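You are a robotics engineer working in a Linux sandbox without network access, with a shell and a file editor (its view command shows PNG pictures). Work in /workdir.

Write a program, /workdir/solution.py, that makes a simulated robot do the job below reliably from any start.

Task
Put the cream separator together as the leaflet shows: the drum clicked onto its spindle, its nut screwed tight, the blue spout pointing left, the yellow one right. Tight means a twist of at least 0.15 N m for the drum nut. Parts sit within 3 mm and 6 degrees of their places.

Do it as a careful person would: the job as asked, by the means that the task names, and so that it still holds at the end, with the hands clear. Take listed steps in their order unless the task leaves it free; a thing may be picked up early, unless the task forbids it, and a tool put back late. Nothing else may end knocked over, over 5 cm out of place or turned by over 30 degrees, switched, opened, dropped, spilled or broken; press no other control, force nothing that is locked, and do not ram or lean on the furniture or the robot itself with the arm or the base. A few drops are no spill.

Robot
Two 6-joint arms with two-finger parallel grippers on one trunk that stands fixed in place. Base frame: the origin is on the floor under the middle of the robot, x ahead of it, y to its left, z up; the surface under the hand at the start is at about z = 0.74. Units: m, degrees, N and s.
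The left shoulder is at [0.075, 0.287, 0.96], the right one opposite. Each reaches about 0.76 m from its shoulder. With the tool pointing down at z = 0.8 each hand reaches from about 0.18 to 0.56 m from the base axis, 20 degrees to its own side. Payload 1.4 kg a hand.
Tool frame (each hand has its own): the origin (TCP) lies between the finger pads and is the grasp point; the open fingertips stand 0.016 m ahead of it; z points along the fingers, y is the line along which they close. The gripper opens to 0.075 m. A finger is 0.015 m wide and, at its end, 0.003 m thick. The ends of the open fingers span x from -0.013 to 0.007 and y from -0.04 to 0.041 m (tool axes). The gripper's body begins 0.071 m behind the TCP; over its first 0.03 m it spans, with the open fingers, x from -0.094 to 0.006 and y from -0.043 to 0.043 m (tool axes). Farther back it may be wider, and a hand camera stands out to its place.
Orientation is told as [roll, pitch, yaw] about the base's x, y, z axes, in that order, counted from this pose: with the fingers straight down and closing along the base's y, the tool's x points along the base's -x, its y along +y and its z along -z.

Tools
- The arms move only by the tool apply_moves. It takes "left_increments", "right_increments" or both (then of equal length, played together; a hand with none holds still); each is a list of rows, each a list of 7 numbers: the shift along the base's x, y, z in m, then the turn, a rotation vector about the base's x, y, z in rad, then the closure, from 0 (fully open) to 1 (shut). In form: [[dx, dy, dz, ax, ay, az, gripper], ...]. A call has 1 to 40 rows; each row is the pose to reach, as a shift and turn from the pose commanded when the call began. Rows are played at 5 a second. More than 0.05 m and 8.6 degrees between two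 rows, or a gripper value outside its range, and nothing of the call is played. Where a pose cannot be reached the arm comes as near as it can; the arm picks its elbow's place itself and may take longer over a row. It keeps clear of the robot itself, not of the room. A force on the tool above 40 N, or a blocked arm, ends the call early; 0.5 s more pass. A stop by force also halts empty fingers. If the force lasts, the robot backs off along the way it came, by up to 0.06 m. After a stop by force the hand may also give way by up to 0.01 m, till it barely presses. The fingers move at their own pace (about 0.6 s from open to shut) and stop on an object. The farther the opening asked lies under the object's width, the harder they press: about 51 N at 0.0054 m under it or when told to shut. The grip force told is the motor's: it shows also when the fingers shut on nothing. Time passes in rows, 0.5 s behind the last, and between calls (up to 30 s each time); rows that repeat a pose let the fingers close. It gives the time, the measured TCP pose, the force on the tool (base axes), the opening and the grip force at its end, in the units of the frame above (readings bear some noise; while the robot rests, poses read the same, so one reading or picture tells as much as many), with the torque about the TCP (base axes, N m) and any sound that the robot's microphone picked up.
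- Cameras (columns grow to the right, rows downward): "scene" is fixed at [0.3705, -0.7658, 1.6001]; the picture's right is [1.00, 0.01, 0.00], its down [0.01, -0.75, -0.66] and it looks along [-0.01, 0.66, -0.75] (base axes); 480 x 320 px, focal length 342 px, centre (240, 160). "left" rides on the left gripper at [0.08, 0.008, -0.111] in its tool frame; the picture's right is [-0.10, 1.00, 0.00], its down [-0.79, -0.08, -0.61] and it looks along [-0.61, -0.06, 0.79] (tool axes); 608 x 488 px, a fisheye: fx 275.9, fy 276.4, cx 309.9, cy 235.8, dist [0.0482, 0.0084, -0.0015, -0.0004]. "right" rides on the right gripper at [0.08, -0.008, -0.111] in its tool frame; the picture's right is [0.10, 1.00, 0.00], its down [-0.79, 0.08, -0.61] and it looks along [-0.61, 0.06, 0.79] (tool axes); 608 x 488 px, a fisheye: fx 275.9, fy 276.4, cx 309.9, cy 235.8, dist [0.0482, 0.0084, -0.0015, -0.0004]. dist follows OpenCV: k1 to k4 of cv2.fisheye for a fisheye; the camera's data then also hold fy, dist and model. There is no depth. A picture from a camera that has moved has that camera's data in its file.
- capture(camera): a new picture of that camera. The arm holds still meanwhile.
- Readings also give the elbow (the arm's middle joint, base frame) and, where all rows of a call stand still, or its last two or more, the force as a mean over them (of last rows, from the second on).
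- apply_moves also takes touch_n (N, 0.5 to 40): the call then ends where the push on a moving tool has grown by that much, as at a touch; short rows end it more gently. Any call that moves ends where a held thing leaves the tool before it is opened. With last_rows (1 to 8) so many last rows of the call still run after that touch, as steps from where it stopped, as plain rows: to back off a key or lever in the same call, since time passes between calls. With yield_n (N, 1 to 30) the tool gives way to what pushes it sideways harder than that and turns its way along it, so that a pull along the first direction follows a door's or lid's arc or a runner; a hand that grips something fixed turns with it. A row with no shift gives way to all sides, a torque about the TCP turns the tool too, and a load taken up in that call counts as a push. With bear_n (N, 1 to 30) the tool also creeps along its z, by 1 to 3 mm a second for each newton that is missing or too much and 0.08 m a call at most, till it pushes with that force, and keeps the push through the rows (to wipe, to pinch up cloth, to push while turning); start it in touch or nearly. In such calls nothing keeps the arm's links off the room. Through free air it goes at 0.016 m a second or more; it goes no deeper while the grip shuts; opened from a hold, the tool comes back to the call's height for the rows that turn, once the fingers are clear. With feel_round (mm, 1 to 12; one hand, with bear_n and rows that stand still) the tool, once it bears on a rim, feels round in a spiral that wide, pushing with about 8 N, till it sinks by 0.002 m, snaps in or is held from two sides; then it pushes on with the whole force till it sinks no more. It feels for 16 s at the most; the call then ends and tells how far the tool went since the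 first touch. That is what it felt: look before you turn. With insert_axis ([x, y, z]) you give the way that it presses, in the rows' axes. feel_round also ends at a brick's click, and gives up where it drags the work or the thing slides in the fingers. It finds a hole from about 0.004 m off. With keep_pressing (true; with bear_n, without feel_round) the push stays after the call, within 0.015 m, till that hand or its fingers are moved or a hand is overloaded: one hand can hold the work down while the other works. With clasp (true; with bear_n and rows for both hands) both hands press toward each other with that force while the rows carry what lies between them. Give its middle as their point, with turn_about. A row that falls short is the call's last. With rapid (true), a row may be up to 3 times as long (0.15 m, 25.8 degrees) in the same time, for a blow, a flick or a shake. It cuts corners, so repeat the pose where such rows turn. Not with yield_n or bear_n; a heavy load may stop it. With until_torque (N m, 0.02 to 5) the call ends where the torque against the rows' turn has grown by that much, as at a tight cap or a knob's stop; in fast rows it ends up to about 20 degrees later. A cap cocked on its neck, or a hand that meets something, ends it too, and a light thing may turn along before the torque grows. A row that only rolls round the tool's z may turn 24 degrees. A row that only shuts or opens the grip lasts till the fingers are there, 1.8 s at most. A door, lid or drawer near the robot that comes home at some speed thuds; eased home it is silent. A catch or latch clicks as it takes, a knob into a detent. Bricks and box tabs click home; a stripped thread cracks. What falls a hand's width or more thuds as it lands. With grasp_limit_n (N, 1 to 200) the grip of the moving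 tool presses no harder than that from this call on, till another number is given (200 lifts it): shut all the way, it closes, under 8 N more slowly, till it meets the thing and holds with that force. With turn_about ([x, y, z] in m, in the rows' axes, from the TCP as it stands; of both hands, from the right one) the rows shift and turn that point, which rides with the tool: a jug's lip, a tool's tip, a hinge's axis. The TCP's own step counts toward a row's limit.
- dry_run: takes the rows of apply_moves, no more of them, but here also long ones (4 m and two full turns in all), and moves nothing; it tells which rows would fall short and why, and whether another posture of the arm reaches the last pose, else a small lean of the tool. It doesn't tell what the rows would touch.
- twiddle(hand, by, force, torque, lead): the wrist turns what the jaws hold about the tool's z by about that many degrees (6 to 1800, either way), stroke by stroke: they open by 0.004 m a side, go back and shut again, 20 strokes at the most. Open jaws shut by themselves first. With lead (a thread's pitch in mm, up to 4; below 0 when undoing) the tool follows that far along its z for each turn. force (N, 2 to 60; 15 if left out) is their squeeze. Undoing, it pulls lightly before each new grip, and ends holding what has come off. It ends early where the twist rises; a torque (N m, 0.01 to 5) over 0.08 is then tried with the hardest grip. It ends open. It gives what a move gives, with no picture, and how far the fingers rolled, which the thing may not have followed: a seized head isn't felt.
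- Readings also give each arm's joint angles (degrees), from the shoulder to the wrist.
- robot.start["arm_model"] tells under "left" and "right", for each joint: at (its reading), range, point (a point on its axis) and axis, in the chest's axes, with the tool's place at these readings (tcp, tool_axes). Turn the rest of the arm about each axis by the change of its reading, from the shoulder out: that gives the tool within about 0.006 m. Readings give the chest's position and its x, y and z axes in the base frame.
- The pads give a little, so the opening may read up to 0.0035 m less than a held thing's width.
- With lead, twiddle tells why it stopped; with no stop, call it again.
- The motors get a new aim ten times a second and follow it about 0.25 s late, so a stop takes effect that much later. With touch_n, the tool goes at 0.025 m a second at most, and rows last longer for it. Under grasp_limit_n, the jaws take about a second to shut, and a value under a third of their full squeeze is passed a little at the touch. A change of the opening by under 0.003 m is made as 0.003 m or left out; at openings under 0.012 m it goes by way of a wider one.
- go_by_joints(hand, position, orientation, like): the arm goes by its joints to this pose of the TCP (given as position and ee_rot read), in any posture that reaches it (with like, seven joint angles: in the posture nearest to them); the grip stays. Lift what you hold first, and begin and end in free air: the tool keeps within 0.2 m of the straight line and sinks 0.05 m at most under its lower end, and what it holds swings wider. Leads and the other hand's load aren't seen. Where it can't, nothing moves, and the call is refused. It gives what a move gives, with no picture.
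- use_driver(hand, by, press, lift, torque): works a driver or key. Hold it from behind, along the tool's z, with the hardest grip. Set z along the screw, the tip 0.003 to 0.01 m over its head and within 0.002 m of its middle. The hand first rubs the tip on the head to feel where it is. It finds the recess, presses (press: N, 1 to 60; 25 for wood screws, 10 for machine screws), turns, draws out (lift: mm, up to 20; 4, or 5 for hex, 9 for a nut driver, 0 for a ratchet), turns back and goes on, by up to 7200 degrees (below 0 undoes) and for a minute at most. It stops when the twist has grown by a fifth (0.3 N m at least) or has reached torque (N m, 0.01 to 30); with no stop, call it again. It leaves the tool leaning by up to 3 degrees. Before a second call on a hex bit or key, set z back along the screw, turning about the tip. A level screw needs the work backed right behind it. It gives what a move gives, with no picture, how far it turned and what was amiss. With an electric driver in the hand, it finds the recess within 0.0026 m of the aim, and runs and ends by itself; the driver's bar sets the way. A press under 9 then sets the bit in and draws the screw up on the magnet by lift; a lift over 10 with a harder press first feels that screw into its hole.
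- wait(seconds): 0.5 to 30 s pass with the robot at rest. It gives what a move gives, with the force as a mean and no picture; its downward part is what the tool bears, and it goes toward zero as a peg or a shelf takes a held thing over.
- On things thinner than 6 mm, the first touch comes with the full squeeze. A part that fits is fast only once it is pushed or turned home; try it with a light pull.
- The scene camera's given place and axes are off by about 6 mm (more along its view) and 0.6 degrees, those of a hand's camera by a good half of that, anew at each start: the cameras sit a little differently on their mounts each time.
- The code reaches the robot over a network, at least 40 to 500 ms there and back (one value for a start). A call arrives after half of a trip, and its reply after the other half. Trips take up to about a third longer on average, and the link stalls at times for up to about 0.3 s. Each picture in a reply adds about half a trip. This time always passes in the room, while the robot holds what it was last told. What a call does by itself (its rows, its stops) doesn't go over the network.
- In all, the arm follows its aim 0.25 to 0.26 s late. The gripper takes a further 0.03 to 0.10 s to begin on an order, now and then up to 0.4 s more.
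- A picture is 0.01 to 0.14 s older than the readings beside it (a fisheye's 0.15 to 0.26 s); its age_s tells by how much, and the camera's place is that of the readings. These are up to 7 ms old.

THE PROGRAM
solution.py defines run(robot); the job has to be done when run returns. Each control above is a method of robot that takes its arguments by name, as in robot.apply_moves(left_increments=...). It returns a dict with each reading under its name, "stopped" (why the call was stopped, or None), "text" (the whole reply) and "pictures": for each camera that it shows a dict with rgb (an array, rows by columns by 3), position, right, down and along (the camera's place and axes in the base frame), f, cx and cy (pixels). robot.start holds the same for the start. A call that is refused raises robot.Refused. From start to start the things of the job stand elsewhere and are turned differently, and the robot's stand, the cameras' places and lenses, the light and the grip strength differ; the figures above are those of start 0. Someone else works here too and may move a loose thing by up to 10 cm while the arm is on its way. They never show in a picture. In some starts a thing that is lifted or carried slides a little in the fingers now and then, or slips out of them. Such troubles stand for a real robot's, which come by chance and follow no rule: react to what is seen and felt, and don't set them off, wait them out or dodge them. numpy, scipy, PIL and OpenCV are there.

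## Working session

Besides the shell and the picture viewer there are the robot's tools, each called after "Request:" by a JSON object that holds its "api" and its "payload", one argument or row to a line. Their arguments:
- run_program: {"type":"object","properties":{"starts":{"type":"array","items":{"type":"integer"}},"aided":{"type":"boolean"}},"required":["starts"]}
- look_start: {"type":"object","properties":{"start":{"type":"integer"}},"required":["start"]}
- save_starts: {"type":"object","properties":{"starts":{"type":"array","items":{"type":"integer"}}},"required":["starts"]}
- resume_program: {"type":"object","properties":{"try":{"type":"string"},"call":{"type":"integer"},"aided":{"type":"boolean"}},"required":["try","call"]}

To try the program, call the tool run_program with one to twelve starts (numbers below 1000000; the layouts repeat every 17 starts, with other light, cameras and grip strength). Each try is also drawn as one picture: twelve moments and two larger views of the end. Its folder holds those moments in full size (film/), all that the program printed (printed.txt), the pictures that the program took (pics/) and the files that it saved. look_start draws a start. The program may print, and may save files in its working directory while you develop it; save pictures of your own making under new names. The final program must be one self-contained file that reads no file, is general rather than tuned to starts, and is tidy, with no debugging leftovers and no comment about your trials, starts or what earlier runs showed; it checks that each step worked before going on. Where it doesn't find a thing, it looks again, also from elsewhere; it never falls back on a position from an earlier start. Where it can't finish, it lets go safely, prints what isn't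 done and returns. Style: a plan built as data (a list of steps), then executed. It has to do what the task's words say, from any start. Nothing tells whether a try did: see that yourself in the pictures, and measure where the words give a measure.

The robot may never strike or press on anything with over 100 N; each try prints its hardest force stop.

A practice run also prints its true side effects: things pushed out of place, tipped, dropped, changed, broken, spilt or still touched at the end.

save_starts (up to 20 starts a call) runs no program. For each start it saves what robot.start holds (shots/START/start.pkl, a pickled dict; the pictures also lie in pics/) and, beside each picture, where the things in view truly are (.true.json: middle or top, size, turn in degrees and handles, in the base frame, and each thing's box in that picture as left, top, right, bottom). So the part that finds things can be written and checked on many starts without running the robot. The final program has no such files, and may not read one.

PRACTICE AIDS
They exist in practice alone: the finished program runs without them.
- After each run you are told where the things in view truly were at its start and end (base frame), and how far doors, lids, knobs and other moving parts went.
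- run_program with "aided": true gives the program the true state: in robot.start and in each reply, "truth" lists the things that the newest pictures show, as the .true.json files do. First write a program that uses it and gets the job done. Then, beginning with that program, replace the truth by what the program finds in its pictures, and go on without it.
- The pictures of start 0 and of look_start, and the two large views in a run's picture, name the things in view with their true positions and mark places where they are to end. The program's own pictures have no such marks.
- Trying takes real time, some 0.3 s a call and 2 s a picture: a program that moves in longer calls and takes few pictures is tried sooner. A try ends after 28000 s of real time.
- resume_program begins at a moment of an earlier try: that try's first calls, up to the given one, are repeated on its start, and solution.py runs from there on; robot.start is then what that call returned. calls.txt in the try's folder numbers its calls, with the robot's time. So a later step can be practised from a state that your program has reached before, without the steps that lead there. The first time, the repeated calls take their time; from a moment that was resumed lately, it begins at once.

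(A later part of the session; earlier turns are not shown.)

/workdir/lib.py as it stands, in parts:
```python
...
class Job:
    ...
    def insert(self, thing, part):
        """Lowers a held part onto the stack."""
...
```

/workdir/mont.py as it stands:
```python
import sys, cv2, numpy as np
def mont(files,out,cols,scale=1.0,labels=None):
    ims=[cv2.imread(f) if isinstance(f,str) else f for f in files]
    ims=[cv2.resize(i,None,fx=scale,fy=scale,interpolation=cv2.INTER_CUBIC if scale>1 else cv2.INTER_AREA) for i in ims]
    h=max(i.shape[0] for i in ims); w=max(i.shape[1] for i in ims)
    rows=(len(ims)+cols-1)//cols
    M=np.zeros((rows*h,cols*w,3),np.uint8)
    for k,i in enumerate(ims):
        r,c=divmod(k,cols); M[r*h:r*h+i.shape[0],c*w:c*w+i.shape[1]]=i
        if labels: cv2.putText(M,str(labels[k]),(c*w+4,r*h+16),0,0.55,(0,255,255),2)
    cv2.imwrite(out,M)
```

View /workdir/runs/063_start81/film.png

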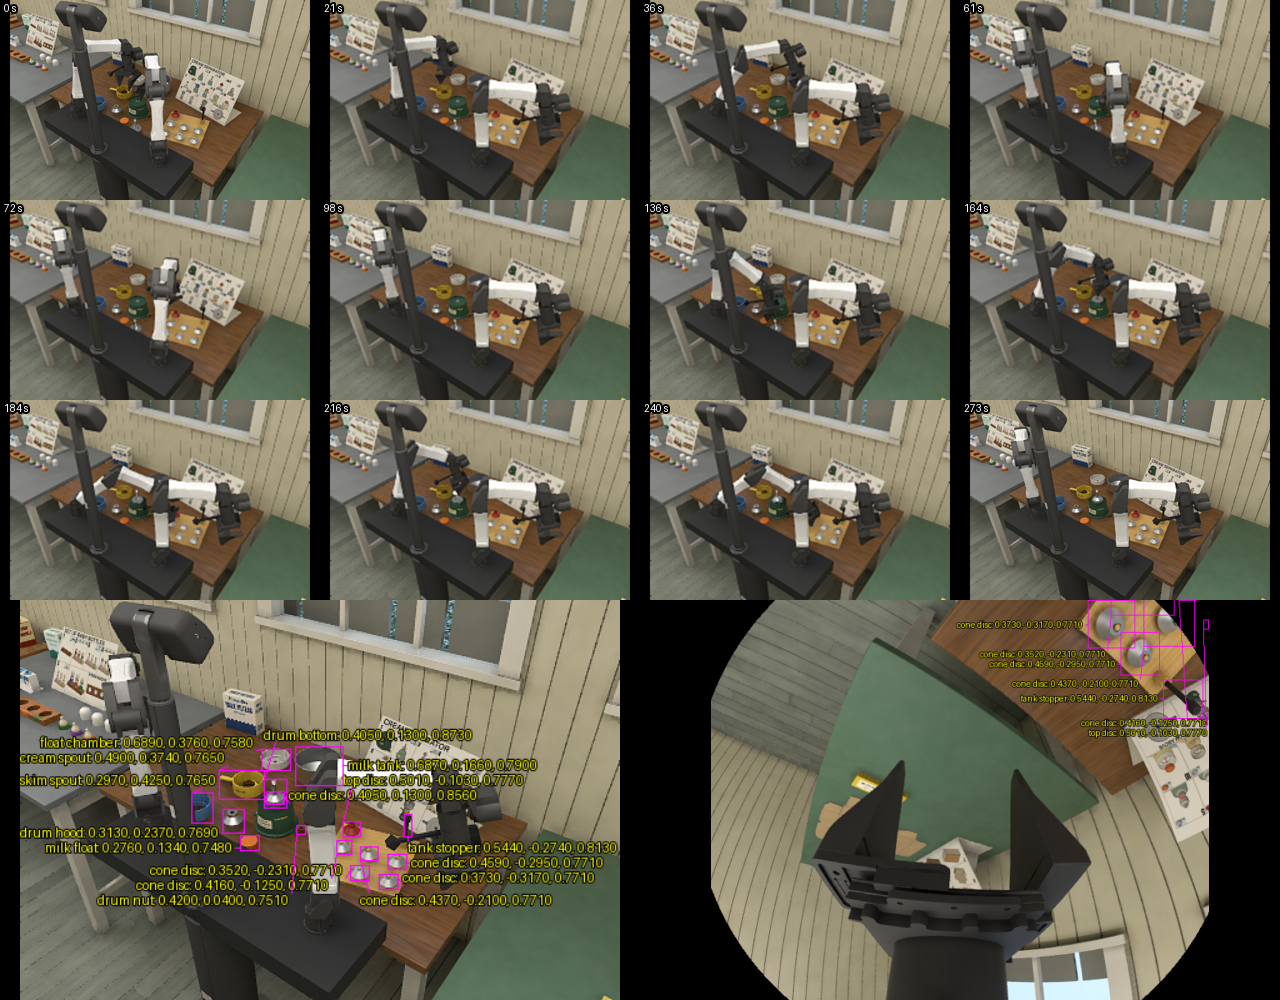

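```bash
cd /workdir && cat > /tmp/m.py <<'E'
import sys,cv2
sys.path.insert(0,'/workdir')
from mont import mont
ims=[cv2.rotate(cv2.imread(f'/workdir/runs/063_start81/pics/{n}_left.png')[:370],cv2.ROTATE_180) for n in ('098','101','117','121','124','132')]
mont(ims,'/workdir/v/a.png',3,labels=['098','101','117','121','124','132'])
E
python3 /tmp/m.py; cat zdev.py
```

```text
# ================= dev only
import pickle,os,json,time,sys
np.set_printoptions(suppress=True,linewidth=200,precision=1)
class Spy:
    def __init__(s,r,n=0): s.r=r; s.start=r.start; s.Refused=r.Refused; s.n=n; s.t=0
    def __getattr__(s,name):
        f=getattr(s.r,name)
        def g(**kw):
            r=f(**kw); s.n+=1; s.t=r.get('t',s.t)
            if name not in('capture','dry_run'):
                x=' | '.join(l for l in r['text'].split('\n') if not l.startswith(('stops so far','t:','left_','right_','chest','left joints','right joints')))
                if x: say('NOTE',x[:400])
            if name=='dry_run' and 'short' in r['text']: say('DRY',r['text'][:300])
            return r
        return g
SPY=[None]; LOGF=open('trace.txt','w') if 'runs/' in os.getcwd() or 1 else None
def say(*a): print(f'[{SPY[0].n} {SPY[0].t:.0f}]',*a,file=LOGF,flush=True)
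def rel(job,t):
    p=inverse(job.belief.one('base').pose)@job.belief.where(t); return f'{p[:3,3]*1000} tilt{p[:2,2]/DEG} yaw{heading(p[:,0])/DEG:.0f}'
def short(k): return k.split()[0][:4] if 'spout' in k or k.startswith('top') else k.split()[-1][:4]
def wrap_method(cls,name,before=None,after=None):
    f=getattr(cls,name)
    def g(self,*a,**k):
        if before: before(self,*a,**k)
        r=f(self,*a,**k)
        if after: after(self,r,*a,**k)
        return r
    setattr(cls,name,g)
CUR={}
def after_pic(rig,p,hand): CUR['pic']=p
QS={}
wrap_method(Belief,'see',after=lambda B,q,p,t,*a: QS.__setitem__(t,q))
wrap_method(Job,'look',before=lambda *a: QS.clear())
_print=print
def print(*a,**k):
    _print(*a,**k)
    if not k: say('PRINT',*a)
def after_look(job,_,hand,*a):
    Q=QS
    p=CUR['pic']; B=job.belief; t=B.held(hand) or CUR.get('thing') or B.one('base')
    if t.pose is None: t=B.one('base')
    say('look',hand[0],' '.join(f'{short(k.kind)}{q:.2f}'.replace('0.','.') +'!'*k.missed for k,q in Q.items() if q is not None and (q<0.5 and not k.fitted or k is t or k.kind=='base')),' '.join(f'<{short(k.kind)}{q or 0:.2f}>' for k,q in Q.items() if k.fitted and k.kind!='base' and (q or 0)<0.5 and in_plain_view(B,p,k)),'|',short(t.kind),rel(job,t))
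    E=np.vstack([B.visible_edges(p,x,B.where(x))[0] for x in B.known()])
    pickle.dump(dict(jpg=cv2.imencode('.png',np.ascontiguousarray(p.rgb[...,::-1]))[1],focal=p.focal,centre=p.centre,bend=p.bend,pose=p.pose,edges=E.astype(np.float32),target=carry(B.where(t),t.middle),half=t.body.reach*1.3+0.025,things=[(x.kind,B.where(x),x.holder) for x in B.known()],tool=B.tool(hand),width=job.rig.width(hand),hand=hand),open(f'look{SPY[0].n:04}.pkl','wb'))
def after_move(rig,r,hand,postures,pace,free=True):
    t=rig.belief.held(hand)
    if t and JOB and norm(rig.belief.where(t)[:2,3]-rig.belief.one('base').pose[:2,3])<0.03 or not free: say('  move',pace*1000,'err',(tool_at(hand,rig.joints(hand))-tool_at(hand,np.array(postures[-1])))[:3,3]*1000,rel(JOB[0],t) if t else '','F',np.array(rig.reply.get(hand+'_mean force',rig.reply[hand+'_contact_force'])))
def before_take(job,thing,g):
    if not g: return
    CUR['thing']=thing; T=thing.pose@g.pose
    say('TAKE',thing.kind,g.hand,f'cost{g.cost:.1f} w{g.grip.width} tilt{np.arctan2(g.pose[2,0],-g.pose[2,2])/-DEG:.0f} h{g.pose[2,3]*1000:.0f}',T[:3,3]*1000,joints_for(g.hand,T)/DEG,'STAGE' if g.stage is not None else '')
JOB=[]
wrap_method(Job,'chart',before=lambda job,P: pickle.dump([(dict(rgb=p.rgb,f=p.focal[0],fy=p.focal[1],cx=p.centre[0]+.5,cy=p.centre[1]+.5,dist=p.bend[:4][::-1]),p.hand,{h:vars(r) for h,r in p.readings.items()}) for p in P],open('survey.pkl','wb')))
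wrap_method(Job,'push',after=lambda job,r,t,part,f: say('  push',f,rel(job,t)))
wrap_method(Rig,'picture',after=after_pic); wrap_method(Job,'look',after=after_look); wrap_method(Rig,'move',after=after_move); wrap_method(Job,'approach',before=before_take)
wrap_method(Rig,'set_opening',after=lambda rig,r,hand,o,force=200: say('  grip',f'{o*1000:.0f}->{rig.width(hand)*1000:.1f} {rig.reply[hand+"_grip_force"]}N limit{force}') if o==0 else None)
def after_play(rig,r,hand,commands,**k):
    F=np.array(rig.reply[hand+'_contact_force'])
    if norm(F)>16: say('  FORCE',F)
wrap_method(Rig,'play',after=after_play)
SERVO=open('servo.txt','w')
def before_learn(sv,q,d,trail):
    if JOB:
        rig=JOB[0].rig; hand=[h for h in SIDE if rig.servos[h] is sv][0]; t=rig.belief.held(hand)
        print(hand,(t.kind if t else 'none').replace(' ','_'),*np.round(np.r_[rig.joints(hand)/DEG,d,trail/DEG,sv.trail(q,d)/DEG],2),file=SERVO,flush=True)
wrap_method(Servo,'learn',before=before_learn)
wrap_method(Rig,'rub',after=lambda rig,r,hand,*a,**k: say('  RUB',rel(JOB[0],rig.belief.held(hand))))
wrap_method(Rig,'wind',after=lambda rig,r,hand,tools: say('  wind',f'{difference(tools[-1],tools[0])[5]/DEG:.0f} twist {r:.2f} T',rig.reply[hand+'_ft_torque'][2],rig.sounds))
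def truth_now(job,kind):
    if 'truth' not in SPY[0].start: return
    T=SPY[0].capture(camera='scene')['truth']
    say('TRUTH',[(t['name'],t['centre'],t['yaw'],t['tilt'],t['foot_top_z']) for t in T if t['name']==kind and t['centre'][2]>0.8])
_straddle=Job.straddle
def straddle(job,thing,g):
    try: _straddle(job,thing,g)
    finally: say('  short of grasp',thing.kind,(job.belief.tool(g.hand)-thing.pose@g.pose)[:3,3]*1000)
Job.straddle=straddle
PERSIST=Job.persist
wrap_method(Job,'persist',after=lambda job,r,w,t,step,**k: truth_now(job,step.kind))
wrap_method(Job,'search',before=lambda job,t,*a: say('SEARCH',t.kind),after=lambda job,r,t,*a: say('  found',t.pose is not None and rel(job,t)))
wrap_method(Job,'guesses_round',after=lambda job,L,place,within,P,*a: say('  guesses',within,len(P),' ; '.join(f'{g.merit:.2f} {g.pose[:3,3]*1000} {g.pose[:2,2]/DEG}' for g in L[:4])))
wrap_method(Job,'tank_miss',after=lambda job,r: say('  tank at',-r[:2]*1000,'sd',np.sqrt(np.diag(job.belief.covariance)[job.belief.one('milk tank').slot[:2]])*1000))
class Pk(pickle.Pickler):
    def persistent_id(s,o):
        if isinstance(o,Spy): return 'robot'
        if o is SPY[0].Refused: return 'robot'
        if isinstance(o,Turned): return ('shape',ALLSH().index(o))
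    def reducer_override(s,o):
        if isinstance(o,type) and globals().get(o.__name__) is o and o.__module__==__name__: return (eval,(o.__name__,))
        return NotImplemented
def ALLSH(): return [x for v in SHAPES.values() for x in v if x is not NOZZLE_TIP]+[PEG,COLLAR,HOLDER,COLUMN,TRUNK,NOZZLE_TIP]
class Un(pickle.Unpickler):
    def persistent_load(s,i): return SPY[0] if i=='robot' else ALLSH()[i[1]]
    def find_class(s,m,n):
        if n=='eval': return lambda x: globals()[x]
        return super().find_class(m,n)
def checkpoint(job,i):
    with open(f'state{i:02}.pkl','wb') as f: Pk(f).dump((job,i,SPY[0].n,SPY[0].t))
    say('CHECKPOINT',i,'call',SPY[0].n)
def off(job,t):
    b=job.belief.one('base').pose[:2,3]; b=np.round((b-[0.005,0.03])/0.05)*0.05+[0.005,0.03]
    c=np.array(t['centre'][:2])-b-('spout' in t['name'])*0.039*np.array([np.cos(t['yaw']*DEG),np.sin(t['yaw']*DEG)])
    return [int(round(x*1000)) for x in c]
def truth_all(job):
    if 'truth' in SPY[0].start: say('END',[(short(t['name']),*off(job,t),int(t['yaw']),t['tilt'],t['foot_top_z'][0]) for t in SPY[0].capture(camera='scene')['truth'] if t['name'] in SHAPES])
def fixup(job):
    if not hasattr(job.belief,'scenery'): job.belief.scenery=job.room.fixtures[3:]+[(Slab(job.room.board[1],0.011),frame([*job.room.board[0][:2,3],TABLE],job.room.board[0][:3,:3]))]
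    for t in job.belief.things: t.shapes=SHAPES[t.kind]
    job.troubles=(Trouble,SPY[0].Refused,ValueError)
    if not hasattr(job,'shunned'):
        job.shunned={h:[] for h in SIDE}; job.hand='left'; job.belief.one('base').fitted=True
        for t in job.belief.things: t.missed=t.faint=False
def run(robot):
    if MAXTRIES: PERSIST.__defaults__=(MAXTRIES,)
    SPY[0]=spy=Spy(robot)
    if RESUME: job,first,spy.n,spy.t=Un(open('/workdir/runs/'+RESUME,'rb')).load(); JOB.append(job); fixup(job)
    else:
        job=Job(spy); JOB.append(job); job.survey(); first=0
        say('survey',job.belief.one('base').pose[:3,3]*1000,[t.kind for t in job.belief.things if t.pose is None])
    try:
        if 'before' in globals(): first=before(job)
        for i in range(first,LAST):
            checkpoint(job,i); getattr(job,PLAN[i][0])(PLAN[i][1])
        checkpoint(job,LAST)
        if 'extra' in globals(): extra(job)
    except job.troubles as e: print('TROUBLE',e)
    if LAST==len(PLAN): job.withdraw(); truth_all(job)
```

View /workdir/v/a.png

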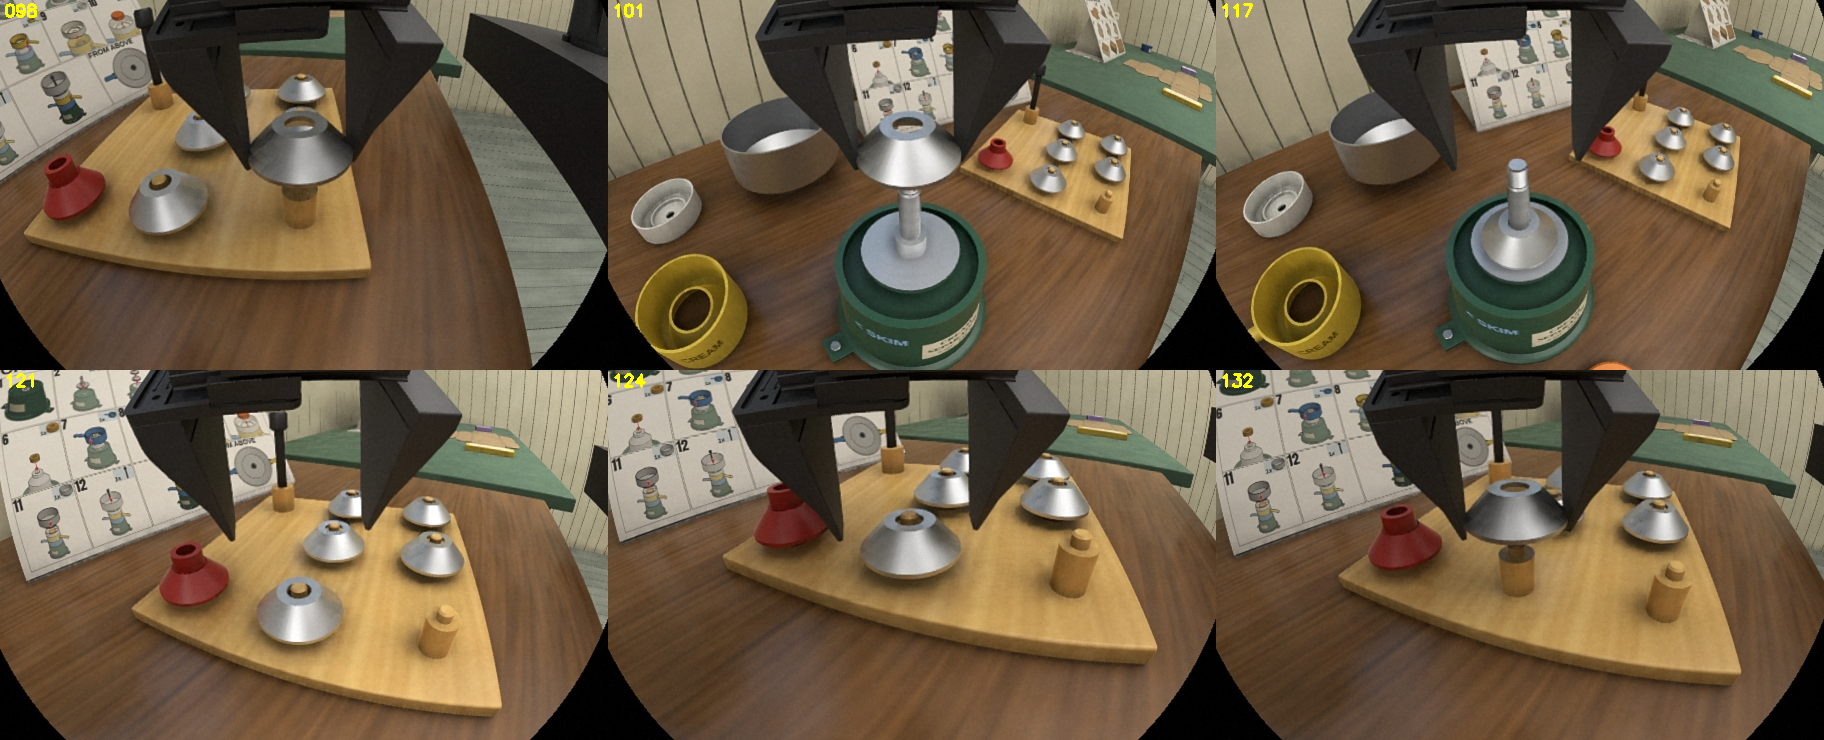

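```bash
cd /workdir && sed -n 95,224p src/b_shapes.py; grep -h "disc:" runs/0[4-6]*/printed.txt | sort | uniq -c | sort -rn | head -20
```

```text
            inner = inner[cover == cover.max()]
            views.append([part[np.linspace(0, len(part) - 1, count).astype(int)]
                          for part, count in ((points, 48), (tangents, 48), (inner, 16))])
        return [np.array(part, np.float32) for part in zip(*views)]

    def rests(self):
        """Each way to lie on a flat top, as the axis's tilt and the origin's height."""
        both = np.vstack([self.corners, self.corners * [-1, 1]])
        hull = cv2.convexHull(both.astype(np.float32))[:, 0].astype(float)
        found = [(0.0, 0.0)]
        for a, b in zip(hull, np.roll(hull, -1, 0)):
            down = unit(b - a)[::-1] * [1, -1]
            share = (np.array([0, 0.35 * self.height]) - a) @ (b - a) / ((b - a) @ (b - a))
            if down[0] > -1e-6 and down[1] > -0.99 and norm(b - a) > 10 * MM and 0 < share < 1:
                found.append((np.arccos(-down[1]), down @ a))
        return found

    @lru_cache(None)
    def skin(self, step):
        """Points that cover the surface."""
        rings = []
        for corner, side, length in zip(self.corners, self.sides, self.lengths):
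            for share in np.arange(0, 1, min(1, step / length)):
                r, z = corner + share * side
                count = max(1, int(2 * np.pi * r / step))
                rings.append(about(2, np.arange(count) * 2 * np.pi / count) @ [r, 0, z])
        return np.vstack(rings)


class Slab:
    """A flat box that stands on its origin."""

    def __init__(self, half, height):
        self.bounds = np.array([[*-half, 0], [*half, height]])
        self.height, self.reach = height, norm(np.r_[half, height / 2])

    def hides(self, points, eye):
        shares = (self.bounds[:, None] - points) / (eye - points + 1e-12)
        return shares.max(0).min(1) > np.maximum(shares.min(0).max(1), 0)


def hidden_by(bodies, eye, points):
    """Which points these bodies, each a shape and its pose, hide from an eye."""
    hidden, rays, ranges = np.zeros(len(points), bool), unit(points - eye), norm(points - eye)
    for shape, pose in bodies:
        middle = carry(pose, shape.height / 2 * Z) - eye
        near = ~hidden & (middle @ middle - (rays @ middle) ** 2 < shape.reach**2)
        near &= ranges > norm(middle) - shape.reach
        if near.any():
            hidden[near] = shape.hides(carry(inverse(pose), points[near]), carry(inverse(pose), eye))
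    return hidden


def rod(radius, length, place=np.eye(4), dull=()):
    return Turned([(0, 0), (radius, 0), (radius, length), (0, length)], dull, place)


NOZZLE = rod(8.5, 53, frame([0.058, 0, 0.0195], turn(90 * DEG * Y)), dull=(1, 2))
NOZZLE_TIP = rod(8.5, 20, frame([0.111, 0, 0.0195], turn(124 * DEG * Y)), dull=(1,))
SCREWS = [rod(5, 2, frame([0, side * 0.084, 0.005]), dull=(1,)) for side in (1, -1)]
SHAPES = {
    "base": [Turned([(0, 0), (74, 0), (73.8, 6.5), (66, 10), (58, 92.8), (52, 92.8), (52, 85), (14, 85),
                     (14, 89), (5.2, 89), (5.2, 97.6), (3.5, 99.3), (0, 99.3)], dull=(7, 9))] + SCREWS,
    "drum bottom": [Turned([(0, 12), (6.1, 12), (6.1, 0), (28, 0), (28, 11.5), (36, 11.5), (36, 16.3),
                            (11.3, 16.3), (11.3, 32.5), (6.6, 32.5), (6.6, 73.5), (4.7, 73.5), (4.7, 86),
                            (3.5, 88), (0, 88)], dull=(1, 4, 7, 9, 11))],
    "cone disc": [Turned([(27, 0), (28, 0), (28, 1.8), (14, 18.3), (7.4, 18.3), (7.4, 16), (13, 16)],
                         dull=(0, 5, 6))],
    "top disc": [Turned([(27, 0), (28, 0), (28, 1.8), (14, 18.3), (12, 18.3), (12, 30), (7.3, 30), (7.3, 16),
                         (13, 16)], dull=(0, 4, 7, 8))],
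    "drum hood": [Turned([(31, 0), (33, 0), (33, 29.7), (17.2, 48), (17.2, 58), (7.1, 58), (7.1, 55), (14, 55),
                          (14, 47), (31, 27)], dull=(0, 6, 7, 8, 9))],
    "drum nut": [Turned([(5.4, 0), (15, 0), (15, 13), (5.4, 13)], dull=(0,))],
    "skim spout": [Turned([(38.3, 5.5), (48, 5.5), (48, 0), (50.5, 0), (50.5, 5.5), (55, 5.5), (55, 50),
                           (51.8, 50), (51.8, 8), (41.5, 8), (41.5, 22), (38.3, 22)],
                          dull=(1, 2, 3, 4, 8, 9)), NOZZLE, NOZZLE_TIP],
    "cream spout": [Turned([(23.7, 26), (42, 5.5), (48, 5.5), (48, 0), (50.5, 0), (50.5, 5.5), (55, 5.5), (55, 50),
                            (51.8, 50), (51.8, 8), (43, 8), (27.1, 26), (27.1, 28.8), (23.7, 28.8)],
                           dull=(0, 1, 2, 3, 4, 5, 9, 10, 11)), NOZZLE, NOZZLE_TIP],
    "float chamber": [Turned([(7, 5.5), (48, 5.5), (48, 0), (50.5, 0), (50.5, 5.5), (55, 5.5), (55, 36), (52, 36),
                              (52, 8), (32.5, 8), (32.5, 15), (29.5, 15), (29.5, 8), (7, 8)],
                             dull=(0, 1, 2, 3, 4, 8, 9, 12))],
    "milk float": [Turned([(0, 0), (26.4, 0), (27.9, 1.5), (27.9, 14.5), (26.4, 16), (0, 16)], dull=(1, 4))],
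    "milk tank": [Turned([(0, 0), (50, 0), (50, 6), (55, 6), (85.1, 34.4), (85.1, 100), (81.7, 100), (81.7, 36.2),
                          (52.4, 8), (11.8, 8), (11.8, 25.8), (7.5, 25.8), (7.5, 8), (0, 8)], dull=(1, 2, 3, 9, 12))],
    "tank stopper": [Turned([(0, 0), (5.6, 0), (5.6, 98), (10.9, 103), (10.9, 119.5), (8.5, 122), (0, 122)],
                            dull=(2, 4))],
}
SPOUTS = ("skim spout", "cream spout")
HUE_OF = {"base": "green", "top disc": "red", "drum nut": "brass", "skim spout": "blue", "cream spout": "yellow",
          "milk float": "orange", "tank stopper": "black"}

# A finger's outline in the tool frame, y counted from its pad: tip, kink and shoulder of the
# face that the camera sees, then the two ends of the far edge.
FINGER = np.array([[6.1, 2.8, 14.4], [6.3, 7.4, -12.4], [6.4, 25, -54.6], [-6.4, -0.2, 14.1], [-51.9, 2, -39]]) * MM
FINGER_WEDGES = [
    np.array([[6.3, 0, 15], [6.3, 2.8, 15], [-6.4, 0, 15], [-6.4, 2.8, 15],
              [6.3, 0, -12.4], [6.3, 7.4, -12.4], [-29, 0, -12.4], [-29, 7.4, -12.4]]) * MM,
    np.array([[6.3, 0, -12.4], [6.3, 7.4, -12.4], [-29, 0, -12.4], [-29, 7.4, -12.4],
              [6.4, 3, -55], [6.4, 25, -55], [-66, 3, -55], [-66, 25, -55]]) * MM,
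    np.array([[6.4, 3, -55], [6.4, 25, -55], [-94, 3, -55], [-94, 25, -55],
              [6.4, 3, -71], [6.4, 25, -71], [-94, 3, -71], [-94, 25, -71]]) * MM,
]
PALM = np.array([[x, y, z] for z in (-62, -101) for x in (6.4, -94) for y in (-48, 48)]) * MM
MOUNT = {hand: frame([0.0805, 0.008 * s, -0.111], Rotation.from_matrix(
    [[-0.0976 * s, -0.78711, -0.60904], [0.99523, -0.07711 * s, -0.05983 * s], [0, -0.61197, 0.79088]]).as_matrix())
    for hand, s in SIDE.items()}


def both_fingers(points, width):
    return [points * [1, s, 1] + [0, s * width / 2, 0] for s in (-1, 1)]


def finger_edges(width):
    points, tangents = [], []
    for s, finger in zip((-1, 1), both_fingers(FINGER, width)):
        for a, b, first, last, count in ((0, 1, 0.1, 0.85, 8), (1, 2, 0.12, 0.8, 14), (3, 4, 0.05, 0.7, 14)):
            points.append(finger[a] + np.linspace(first, last, count)[:, None] * (finger[b] - finger[a]))
            tangents.append(np.tile(unit(finger[b] - finger[a]), (count, 1)))
        points.append([finger[0] - s * 2.1 * MM * Y])
        tangents.append([Y])
    return np.vstack(points), np.vstack(tangents)


def solid(corners, counts):
    """Points on the faces of a block given by its eight corners."""
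    u, v, w = np.meshgrid(*(np.linspace(0, 1, n) for n in counts), indexing="ij")
    outer = (u % 1 == 0) | (v % 1 == 0) | (w % 1 == 0)
    u, v, w = (np.stack([1 - t[outer], t[outer]], 1) for t in (u, v, w))
    return np.einsum("ni,nj,nk,ijkd->nd", u, v, w, corners.reshape(2, 2, 2, 3))
     15 cone disc: the cone disc can't be fitted as it is held
      2 top disc: something nearby has moved
      2 cone disc: the cone disc is not where it was
      2 cone disc: the cone disc does not sit right
      2 cone disc: something nearby has moved
      1 cone disc: the right arm was stopped: stopped in row 1 (right hand): the force on the tool passed its limit at 44 N (the readings are from after the stop); the commanded pose is now the measured one
```

```bash
cd /workdir && cat src/g_rig.py src/e_room.py; grep -n "TAKE\|PRINT\|CHECK" runs/064_start81/trace.txt | head -30
```

```text
# ---------------------------------------------------------------- moving and looking

FRICTION = np.array([0.28, 0.2, 0.25, 0.42, 0.6, 0.6]) * DEG
SCATTER = np.array([0.1, 0.2, 0.3, 0.25, 0.15, 0.15]) * DEG
STIFFNESS = np.array([80, 80, 80, 10, 10, 10])
FINE_JOINTS = [1, 3, 4]
MISHAPS = ("out of reach", "leant on something")
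TIGHT = 0.27  # a twist that, less the joints' friction, is well over what the nut needs
LIGHT_GRIP, FIRM_GRIP, FULL_GRIP = 14, 30, 200
BRISK, CALM, SLOW = 35 * MM, 12 * MM, 4 * MM


def strides(tools):
    """How far the tool goes between poses, with a radian of turn counted as 0.3 m."""
    cosines = (np.sum(tools[..., 1:, :3, :3] * tools[..., :-1, :3, :3], axis=(-1, -2)) - 1) / 2
    return np.maximum(norm(np.diff(tools[..., :3, 3], axis=-2)), 0.3 * np.arccos(np.clip(cosines, -1, 1)))


def subdivided(hand, postures, most):
    """The postures, with as many between them as keep every stride under most."""
    postures = np.array(postures)
    while (counts := np.ceil(strides(tool_at(hand, postures)) / most + 1e-9).astype(int)).max() > 1:
        legs = [np.linspace(a, b, n + 1)[1:] for a, b, n in zip(postures, postures[1:], counts)]
        postures = np.vstack([postures[0]] + legs)
    return postures


def paced(hand, postures, pace):
    """One posture for each row along a path, easing in and out."""
    postures = subdivided(hand, postures, 10 * MM)
    along = np.r_[0, np.cumsum(strides(tool_at(hand, postures)) + 1e-9)]
    marks = [along[-1]]
    while marks[-1] > 0:
        marks.append(marks[-1] - min(pace, 0.8 * MM + 0.6 * (along[-1] - marks[-1]), 5 * MM + 0.4 * marks[-1]))
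    return np.stack([np.interp(marks[::-1], along, column) for column in postures.T], 1)


class Servo:
    """Learns how far each joint trails its command: by a drift, by the load, and by friction when it moves."""

    def __init__(self, hand):
        self.hand, self.mass = hand, 0.0
        self.drift, self.scale = np.zeros(6), np.ones(6)
        self.covariance = np.tile(np.diag([0.2 * DEG, 0.2]) ** 2, (6, 1, 1))

    def loads(self, joints):
        """The held weight's torques, and the friction as an angle; it grows with what a joint bears."""
        tool, points, axes = linkage(self.hand, joints)
        held = np.cross(axes, tool[:3, 3] - points)[:, 2] * 9.81 * self.mass
        return held, FRICTION + 0.17 * np.abs(held - weight_torques(tool, points, axes)) / STIFFNESS

    def friction(self, joints):
        return self.scale * self.loads(joints)[1]

    def trail(self, joints, directions=0):
        held, friction = self.loads(joints)
        return self.drift + held / STIFFNESS + directions * self.scale * friction

    def doubt(self, angle):
        self.covariance[:, 0, 0] += angle**2

    def learn(self, joints, directions, trail):
        surprise = np.clip(trail - self.trail(joints, directions), -3 * SCATTER, 3 * SCATTER)
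        for j in np.flatnonzero(directions):
            terms = np.array([1, directions[j] * self.loads(joints)[1][j]])
            shared = self.covariance[j] @ terms
            gain = shared / (terms @ shared + SCATTER[j] ** 2)
            self.drift[j] += gain[0] * surprise[j]
            self.scale[j] = np.clip(self.scale[j] + gain[1] * surprise[j], 0.3, 2.5)
            self.covariance[j] += np.diag([0.03 * DEG, 0.02]) ** 2 - np.outer(gain, shared)


class Rig:
    """The robot: moves that make up for the joints' friction, and pictures that go into the belief."""

    sounds = ""

    def __init__(self, robot, kinds):
        self.robot, self.belief = robot, Belief(kinds)
        self.servos = {hand: Servo(hand) for hand in SIDE}
        self.closure = {hand: 0.0 for hand in SIDE}
        self.commands = {hand: self.read_joints(robot.start, hand) for hand in SIDE}
        self.take(robot.start)

    @staticmethod
    def read_joints(reply, hand):
        rotation = Rotation.from_euler("xyz", reply[hand + "_ee_rot"], degrees=True).as_matrix()
        return joints_for(hand, frame(reply[hand + "_position"], rotation @ DOWN))

    def take(self, reply):
        self.reply = reply
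        self.sounds += "".join(line for line in reply["text"].splitlines() if line.startswith("heard"))
        joints = {hand: self.read_joints(reply, hand) for hand in SIDE}
        self.belief.follow({hand: Reading(joints[hand], self.commands[hand] - joints[hand], reply[hand + "_width"])
                            for hand in SIDE})

    def joints(self, hand):
        return self.belief.readings[hand].joints

    def width(self, hand):
        return self.belief.readings[hand].width

    def anchor(self, hand):
        """Gives the arm a command that is known exactly, where it stands."""
        tool = tool_at(hand, self.joints(hand))
        angles = Rotation.from_matrix(tool[:3, :3] @ DOWN).as_euler("xyz", degrees=True)
        reply = self.robot.go_by_joints(hand=hand, position=tool[:3, 3].tolist(), orientation=angles.tolist())
        self.commands[hand] = self.joints(hand)
        self.take(reply)

    def rows(self, hand, commands):
        """Joint commands as rows, with turns that run on past half a circle."""
        start, rows = tool_at(hand, self.commands[hand]), [np.zeros(7)]
        for tool in tool_at(hand, commands):
            row = np.r_[difference(tool, start), self.closure[hand]]
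            if norm(row[3:6] - rows[-1][3:6]) > np.pi:
                row[3:6] -= 2 * np.pi * unit(row[3:6])
            rows.append(row)
        return np.array(rows[1:])

    def play(self, hand, commands, **options):
        """Sends joint commands, in as few calls as their number and their turns allow."""
        commands = subdivided(hand, np.vstack([self.commands[hand], commands]), 42 * MM)[1:]
        while len(commands):
            rows = self.rows(hand, commands[:40])
            count = 1 + np.cumprod(norm(np.diff(rows[:, 3:6], axis=0)) < 8.5 * DEG).sum()
            reply = self.robot.apply_moves(**{hand + "_increments": rows[:count].tolist()}, **options)
            self.commands[hand], commands = commands[count - 1], commands[count:]
            self.take(reply)
            if why := reply["stopped"] or next((words for words in MISHAPS if words in reply["text"]), None):
                self.anchor(hand)
                raise Trouble(f"the {hand} arm was stopped: {why}")

    def move(self, hand, postures, pace, free=True):
        """Takes the joints' readings through these postures, then eases the command so that they rest."""
        servo = self.servos[hand]
        path = paced(hand, np.vstack([self.joints(hand), postures]), pace)
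        steps = np.diff(path, axis=0)
        directions = np.sign(steps) * (np.abs(steps).sum(0) > 0.05 * DEG)
        commands = np.array([joints + servo.trail(joints, way) for joints, way in zip(path[1:], directions)])
        start = self.joints(hand)
        self.play(hand, np.vstack([commands, commands[-1], path[-1] + servo.trail(path[-1])]))
        servo.doubt(0.008 * min(norm(path[-1] - start), 0.6))
        if free:
            steady = np.cumprod(directions[::-1] == directions[-1], axis=0)[::-1]
            beyond = (self.joints(hand) - path[-1]) * directions[-1]
            telling = (beyond < -2 * SCATTER) | (np.abs(np.sum(steps * steady, axis=0)) > 2 * SCATTER)
            servo.learn(path[-1], directions[-1] * telling, commands[-1] - self.joints(hand))

    def postures_to(self, hand, tool):
        """The postures along a straight line from where the tool is."""
        start = self.belief.tool(hand)
        count = int(strides(np.array([start, tool]))[0] / (15 * MM)) + 1
        postures = np.array([self.belief.joints_to(hand, blend(start, tool, (i + 1) / count)) for i in range(count)])
        if joint_room(postures).min() < min(0, joint_room(self.joints(hand)) - 0.2 * DEG):
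            raise Trouble(f"the {hand} arm can't reach")
        return postures

    def glide(self, hand, tool, pace=CALM, free=True):
        self.move(hand, self.postures_to(hand, tool), pace, free)

    def urge(self, hand, goal, axes, within):
        """Brings the tool near a goal against a light drag, by aiming past it along these axes."""
        aim = goal
        for _ in range(4):
            self.glide(hand, aim, SLOW, free=False)
            short = (goal - self.belief.tool(hand))[:3, 3] @ axes
            if norm(short) < within:
                break
            aim = shifted(aim, axes @ np.clip(short, -6 * MM, 6 * MM))

    def nudge(self, hand, point, shift, free=True):
        """Shifts a point that rides with the tool by shoulder and wrist alone: few joints, little error."""
        change = np.zeros(6)
        change[FINE_JOINTS] = np.linalg.solve(point_slopes(hand, self.joints(hand), point)[:, FINE_JOINTS], shift)
        if np.abs(change).max() > 4 * DEG or joint_room(self.joints(hand) + change) < 0:
            self.glide(hand, shifted(self.belief.tool(hand), shift), SLOW, free)
        else:
            self.move(hand, [self.joints(hand) + change], SLOW, free)

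    def sinking(self, hand, point, depth):
        """The shoulder's turn that lowers a point riding with the tool, and the point's shift with it."""
        slope = point_slopes(hand, self.joints(hand), point)[:, 1]
        return np.eye(6)[1] * depth / -slope[2], slope * depth / -slope[2]

    def swing(self, hand, point, shift):
        """The wrist's turn that shifts a point riding with the tool sideways."""
        slopes = point_slopes(hand, self.joints(hand), point)
        return np.r_[0, 0, 0, np.linalg.solve(slopes[:2, 3:5], shift[:2]), 0]

    def rub(self, hand, point, shift, reach, depth=5 * MM):
        """Bears lightly on a rim, and sweeps a point to and fro round a place so that it drops into a hole there."""
        joints = self.joints(hand)
        slopes, friction = point_slopes(hand, joints, point), self.servos[hand].friction(joints)
        levers, force = norm(slopes[:2].T), depth * STIFFNESS[1] / slopes[2, 1] ** 2
        middle = joints + self.servos[hand].trail(joints) + self.swing(hand, point, shift)
        middle -= force * slopes[2] / STIFFNESS
        slow = np.interp(np.arange(37), [0, 3, 14, 34, 36], [0, 0, 1, -1, -1])
        commands = np.tile(middle, (37, 1))
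        commands[:, 1] += friction[1]
        commands[:, 3] += slow * reach / levers[3] + np.sign(np.diff(slow, prepend=0)) * friction[3]
        drag = friction[4] + 0.5 * force * levers[4] / STIFFNESS[4]
        commands[:, 4] += np.resize([0, 1, 0, -1], 37) * (reach / levers[4] + drag)
        self.play(hand, np.vstack([commands, middle]))

    def press(self, hand, tool, force):
        """Pushes down from about this pose, by winding up the soft joints, and eases off again."""
        joints = self.belief.joints_to(hand, tool)
        wind = point_slopes(hand, joints, tool_at(hand, joints)[:3, 3]).T @ (-force * Z) / STIFFNESS
        rising = np.linspace(0, 1, int(force / 3.5) + 2)
        self.play(hand, joints + self.servos[hand].trail(joints) + np.r_[rising, 1, rising[::-1]][:, None] * wind)

    def wind(self, hand, tools):
        """Takes a tool that grips something through these poses; gives the twist about z that holds it back.

        That is the less of what the robot reckons and what the joints' give shows. Wound-up joints are eased again.
        """
        servo, path = self.servos[hand], np.array([self.belief.joints_to(hand, tool) for tool in tools])
        commands = [joints + servo.trail(joints, way) for joints, way in zip(path[1:], np.sign(np.diff(path, axis=0)))]
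        self.play(hand, np.array(commands + commands[-1:]))
        upright, joints = linkage(hand, path[-1])[2][:, 2], self.joints(hand)
        twist = min(upright @ (joints - path[-1]) / np.sum(upright**2 / STIFFNESS), self.reply[hand + "_ft_torque"][2])
        if twist > TIGHT:
            self.play(hand, [joints + servo.trail(joints)])
        return twist

    def reaches(self, hand, postures):
        """Whether the robot itself finds this path in reach and clear of its own body."""
        postures = subdivided(hand, np.vstack([self.joints(hand), postures]), 60 * MM)[1:]
        some = np.unique(np.linspace(0, len(postures) - 1, 40).astype(int))
        reply = self.robot.dry_run(**{hand + "_increments": self.rows(hand, postures[some]).tolist()})
        return "fall short" not in reply["text"]

    def set_opening(self, hand, opening, force=FULL_GRIP):
        self.closure[hand] = float(np.clip(1 - opening / OPEN, 0, 1))
        self.play(hand, np.tile(self.commands[hand], (3, 1)), grasp_limit_n=force)

    def picture(self, hand):
        return Picture(self.robot.capture(camera=hand)["pictures"][hand], hand, self.belief.readings)


# ---------------------------------------------------------------- the room

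BOARD = TABLE + 12 * MM
PEG_SEAT = TABLE + 22 * MM
CELL = 8 * MM
GRID = np.stack(np.meshgrid(np.arange(0.12, 0.9, CELL), np.arange(-0.68, 0.8, CELL), indexing="ij"), -1)
PEG, COLLAR, HOLDER, COLUMN, TRUNK = rod(7, 31), rod(16, 12), rod(12, 30), rod(65, 270), rod(50, 600)
ON_PEGS = ("cone disc", "top disc")


def level(height):
    """The grid's points at one height."""
    return np.dstack([GRID, np.full(GRID.shape[:2], height)]).reshape(-1, 3)


def grid_cells(points):
    cells = np.clip((points[..., :2] - GRID[0, 0]) / CELL + 0.5, 0, np.array(GRID.shape[:2]) - 1).astype(int)
    return cells[..., 0], cells[..., 1]


def distance_map(taken):
    return CELL * (cv2.distanceTransform((~taken).astype(np.uint8), cv2.DIST_L2, 5) - 0.5)


def block_gap(beside, above):
    return np.where((beside > 0) & (above > 0), np.hypot(beside, above), np.maximum(beside, above))


def stand_gap(points):
    over = points[..., 2] - STAND_EDGE[2]
    return block_gap(points[..., 0] - STAND_EDGE[0], np.maximum(over, -STAND_THICKNESS - over))


def in_sight(picture, points, bodies):
    """Which points neither the gripper nor these bodies hide."""
    seen = picture.shows(points)
    seen[seen] = ~hidden_by(bodies, picture.eye, points[seen])
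    return seen


def share_in_sight(belief, picture, thing):
    points = carry(belief.where(thing), thing.body.skin(thing.body.reach / 3))
    return in_sight(picture, points, belief.screens(thing)).mean()


def in_plain_view(belief, picture, thing):
    """Whether so much of a thing should show, from so near, that it can't be overlooked."""
    return norm(belief.where(thing)[:3, 3] - picture.eye) < 0.45 and share_in_sight(belief, picture, thing) > 0.6


def hue_votes(belief, pictures, points, hue, bodies):
    """For each point, how well the pictures in which these bodies don't hide it agree on this hue."""
    total, count = np.zeros(len(points)), np.full(len(points), 0.5)
    for picture in pictures:
        seen = in_sight(picture, points, bodies)
        total += seen * belief.hue_score(picture, picture.project(points), hue)
        count += seen
    return total / count


class Room:
    """All that is in the arms' way besides the parts: table, peg board, leaflet and the robot's stand."""

    def __init__(self):
        self.to_edge = self.to_tall = np.ones(GRID.shape[:2])
        self.board = None
        self.fixtures = [(COLUMN, frame([*shoulder(hand)[:2], TABLE])) for hand in SIDE]
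        self.fixtures.append((TRUNK, frame([-0.04, 0, TABLE])))

    def map_table(self, belief, pictures):
        """The table is the hull of its wood; wide pale patches at its back are things that stand there."""
        def patches(hue, size):
            cells = hue_votes(belief, pictures, level(TABLE), hue, belief.bodies()).reshape(GRID.shape[:2]) > 0.45
            brush = cv2.getStructuringElement(cv2.MORPH_ELLIPSE, (size, size))
            wide = cv2.morphologyEx(cells.astype(np.uint8), cv2.MORPH_OPEN, brush)
            return cells & (cv2.dilate(wide, np.ones((5, 5))) > 0)

        outlines, _ = cv2.findContours(patches("brown", 3).astype(np.uint8), cv2.RETR_EXTERNAL, cv2.CHAIN_APPROX_SIMPLE)
        hull = cv2.convexHull(max(outlines, key=cv2.contourArea))
        table = cv2.fillConvexPoly(np.zeros(GRID.shape[:2], np.uint8), hull, 1)
        self.to_edge = distance_map(table == 0)
        self.to_tall = distance_map(patches("pale", 11) & (GRID[..., 0] > 0.52))

    def map_board(self, belief):
        """The board lies under the things that stand on its pegs and in its holder."""
        standing = [thing for thing in belief.known() if thing.kind in ON_PEGS + ("tank stopper",)
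                    and thing.pose[2, 2] > 0.95 and thing.pose[2, 3] > BOARD - 4 * MM]
        if len(standing) < 4:
            raise Trouble("the peg board was not found")
        middle, size, yaw = cv2.minAreaRect(np.array([thing.pose[:2, 3] for thing in standing], np.float32))
        pose, half = self.board = frame([*middle, TABLE], turn(yaw * DEG * Z)), np.array(size) / 2 + 44 * MM
        pegs = [(shape, frame([*thing.pose[:2, 3], BOARD])) for thing in standing
                for shape in ((PEG, COLLAR) if thing.kind in ON_PEGS else (HOLDER,))]
        self.fixtures += pegs
        belief.scenery = pegs + [(Slab(half, BOARD - TABLE - MM), pose)]

    def beside_board(self, points):
        pose, half = self.board
        return (np.abs((points - pose[:3, 3]) @ pose[:3, :2]) - half).max(-1)

    def buries(self, thing, pose):
        """Whether a thing at this pose would be sunk into the board."""
        skin = carry(pose, thing.body.skin(8 * MM))
        return block_gap(self.beside_board(skin), skin[:, 2] - BOARD).min() < -8 * MM

    def props(self, thing, pose):
        """Whether a thing at this pose leans away from the board, with one side on its edge."""
        middle, axis = carry(pose, thing.middle), pose[:3, 2]
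        here, ahead = self.beside_board(np.array([middle, middle + 10 * MM * unit(axis * [1, 1, 0])]))
        return 0.6 < axis[2] < 0.999 and abs(here) < thing.body.radius + 10 * MM and ahead > here + 3 * MM

    def gap(self, points, bodies):
        """How far each point is from the room and these bodies. What is tall leans back as a leaflet does."""
        height = points[:, 2] - TABLE
        gap = np.minimum(height, stand_gap(points))
        gap = np.minimum(gap, block_gap(self.to_tall[grid_cells(points - 0.22 * height[:, None] * X)], height - 0.36))
        if self.board:
            gap = np.minimum(gap, block_gap(self.beside_board(points), points[:, 2] - BOARD))
        across = np.ascontiguousarray(points[:, 1])
        for shape, pose in self.fixtures + bodies:
            middle = carry(pose, shape.height / 2 * Z)
            near = np.flatnonzero(np.abs(across - middle[1]) < shape.reach + AROUND)
            near = near[norm(points[near] - middle) < shape.reach + AROUND]
            gap[near] = np.minimum(gap[near], shape.gap(carry(inverse(pose), points[near])))
        return gap
2:[41 98] CHECKPOINT 0 call 41
3:[41 98] TAKE drum bottom left cost0.5 w13.2 tilt10 h56 [257.7  30.1 796.2] [ 53.6  26.5 115.3  28.2  90.5   3.5] 
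23:[67 174] CHECKPOINT 1 call 67
24:[67 174] TAKE cone disc left cost0.4 w56 tilt20 h10 [ 329.6 -141.4  771.8] [ 58.3  57.   68.   35.3  86.1 -11. ] 
46:[97 230] CHECKPOINT 2 call 97
47:[97 230] TAKE cone disc right cost0.7 w56 tilt30 h10 [ 348.1 -228.3  772.6] [ 20.8  16.4 141.8   1.9 112.9  46.7] 
68:[128 300] PRINT cone disc: the cone disc is not where it was
75:[142 330] TAKE cone disc left cost0.6 w56 tilt10 h12 [402.7 132.5 863.1] [26.  27.1 97.  44.4 88.7 -4.4] 
83:[154 355] CHECKPOINT 99 call 154
85:[154 355] PRINT cone disc: the cone disc can't be fitted as it is held
88:[156 357] PRINT cone disc: the cone disc can't be fitted as it is held
91:[158 360] PRINT cone disc: the cone disc can't be fitted as it is held
94:[160 362] PRINT cone disc: the cone disc can't be fitted as it is held
97:[162 365] PRINT cone disc: the cone disc can't be fitted as it is held
100:[164 368] PRINT cone disc: the cone disc can't be fitted as it is held
103:[166 370] PRINT cone disc: the cone disc can't be fitted as it is held
104:[166 370] PRINT TROUBLE the cone disc failed 8 times
```

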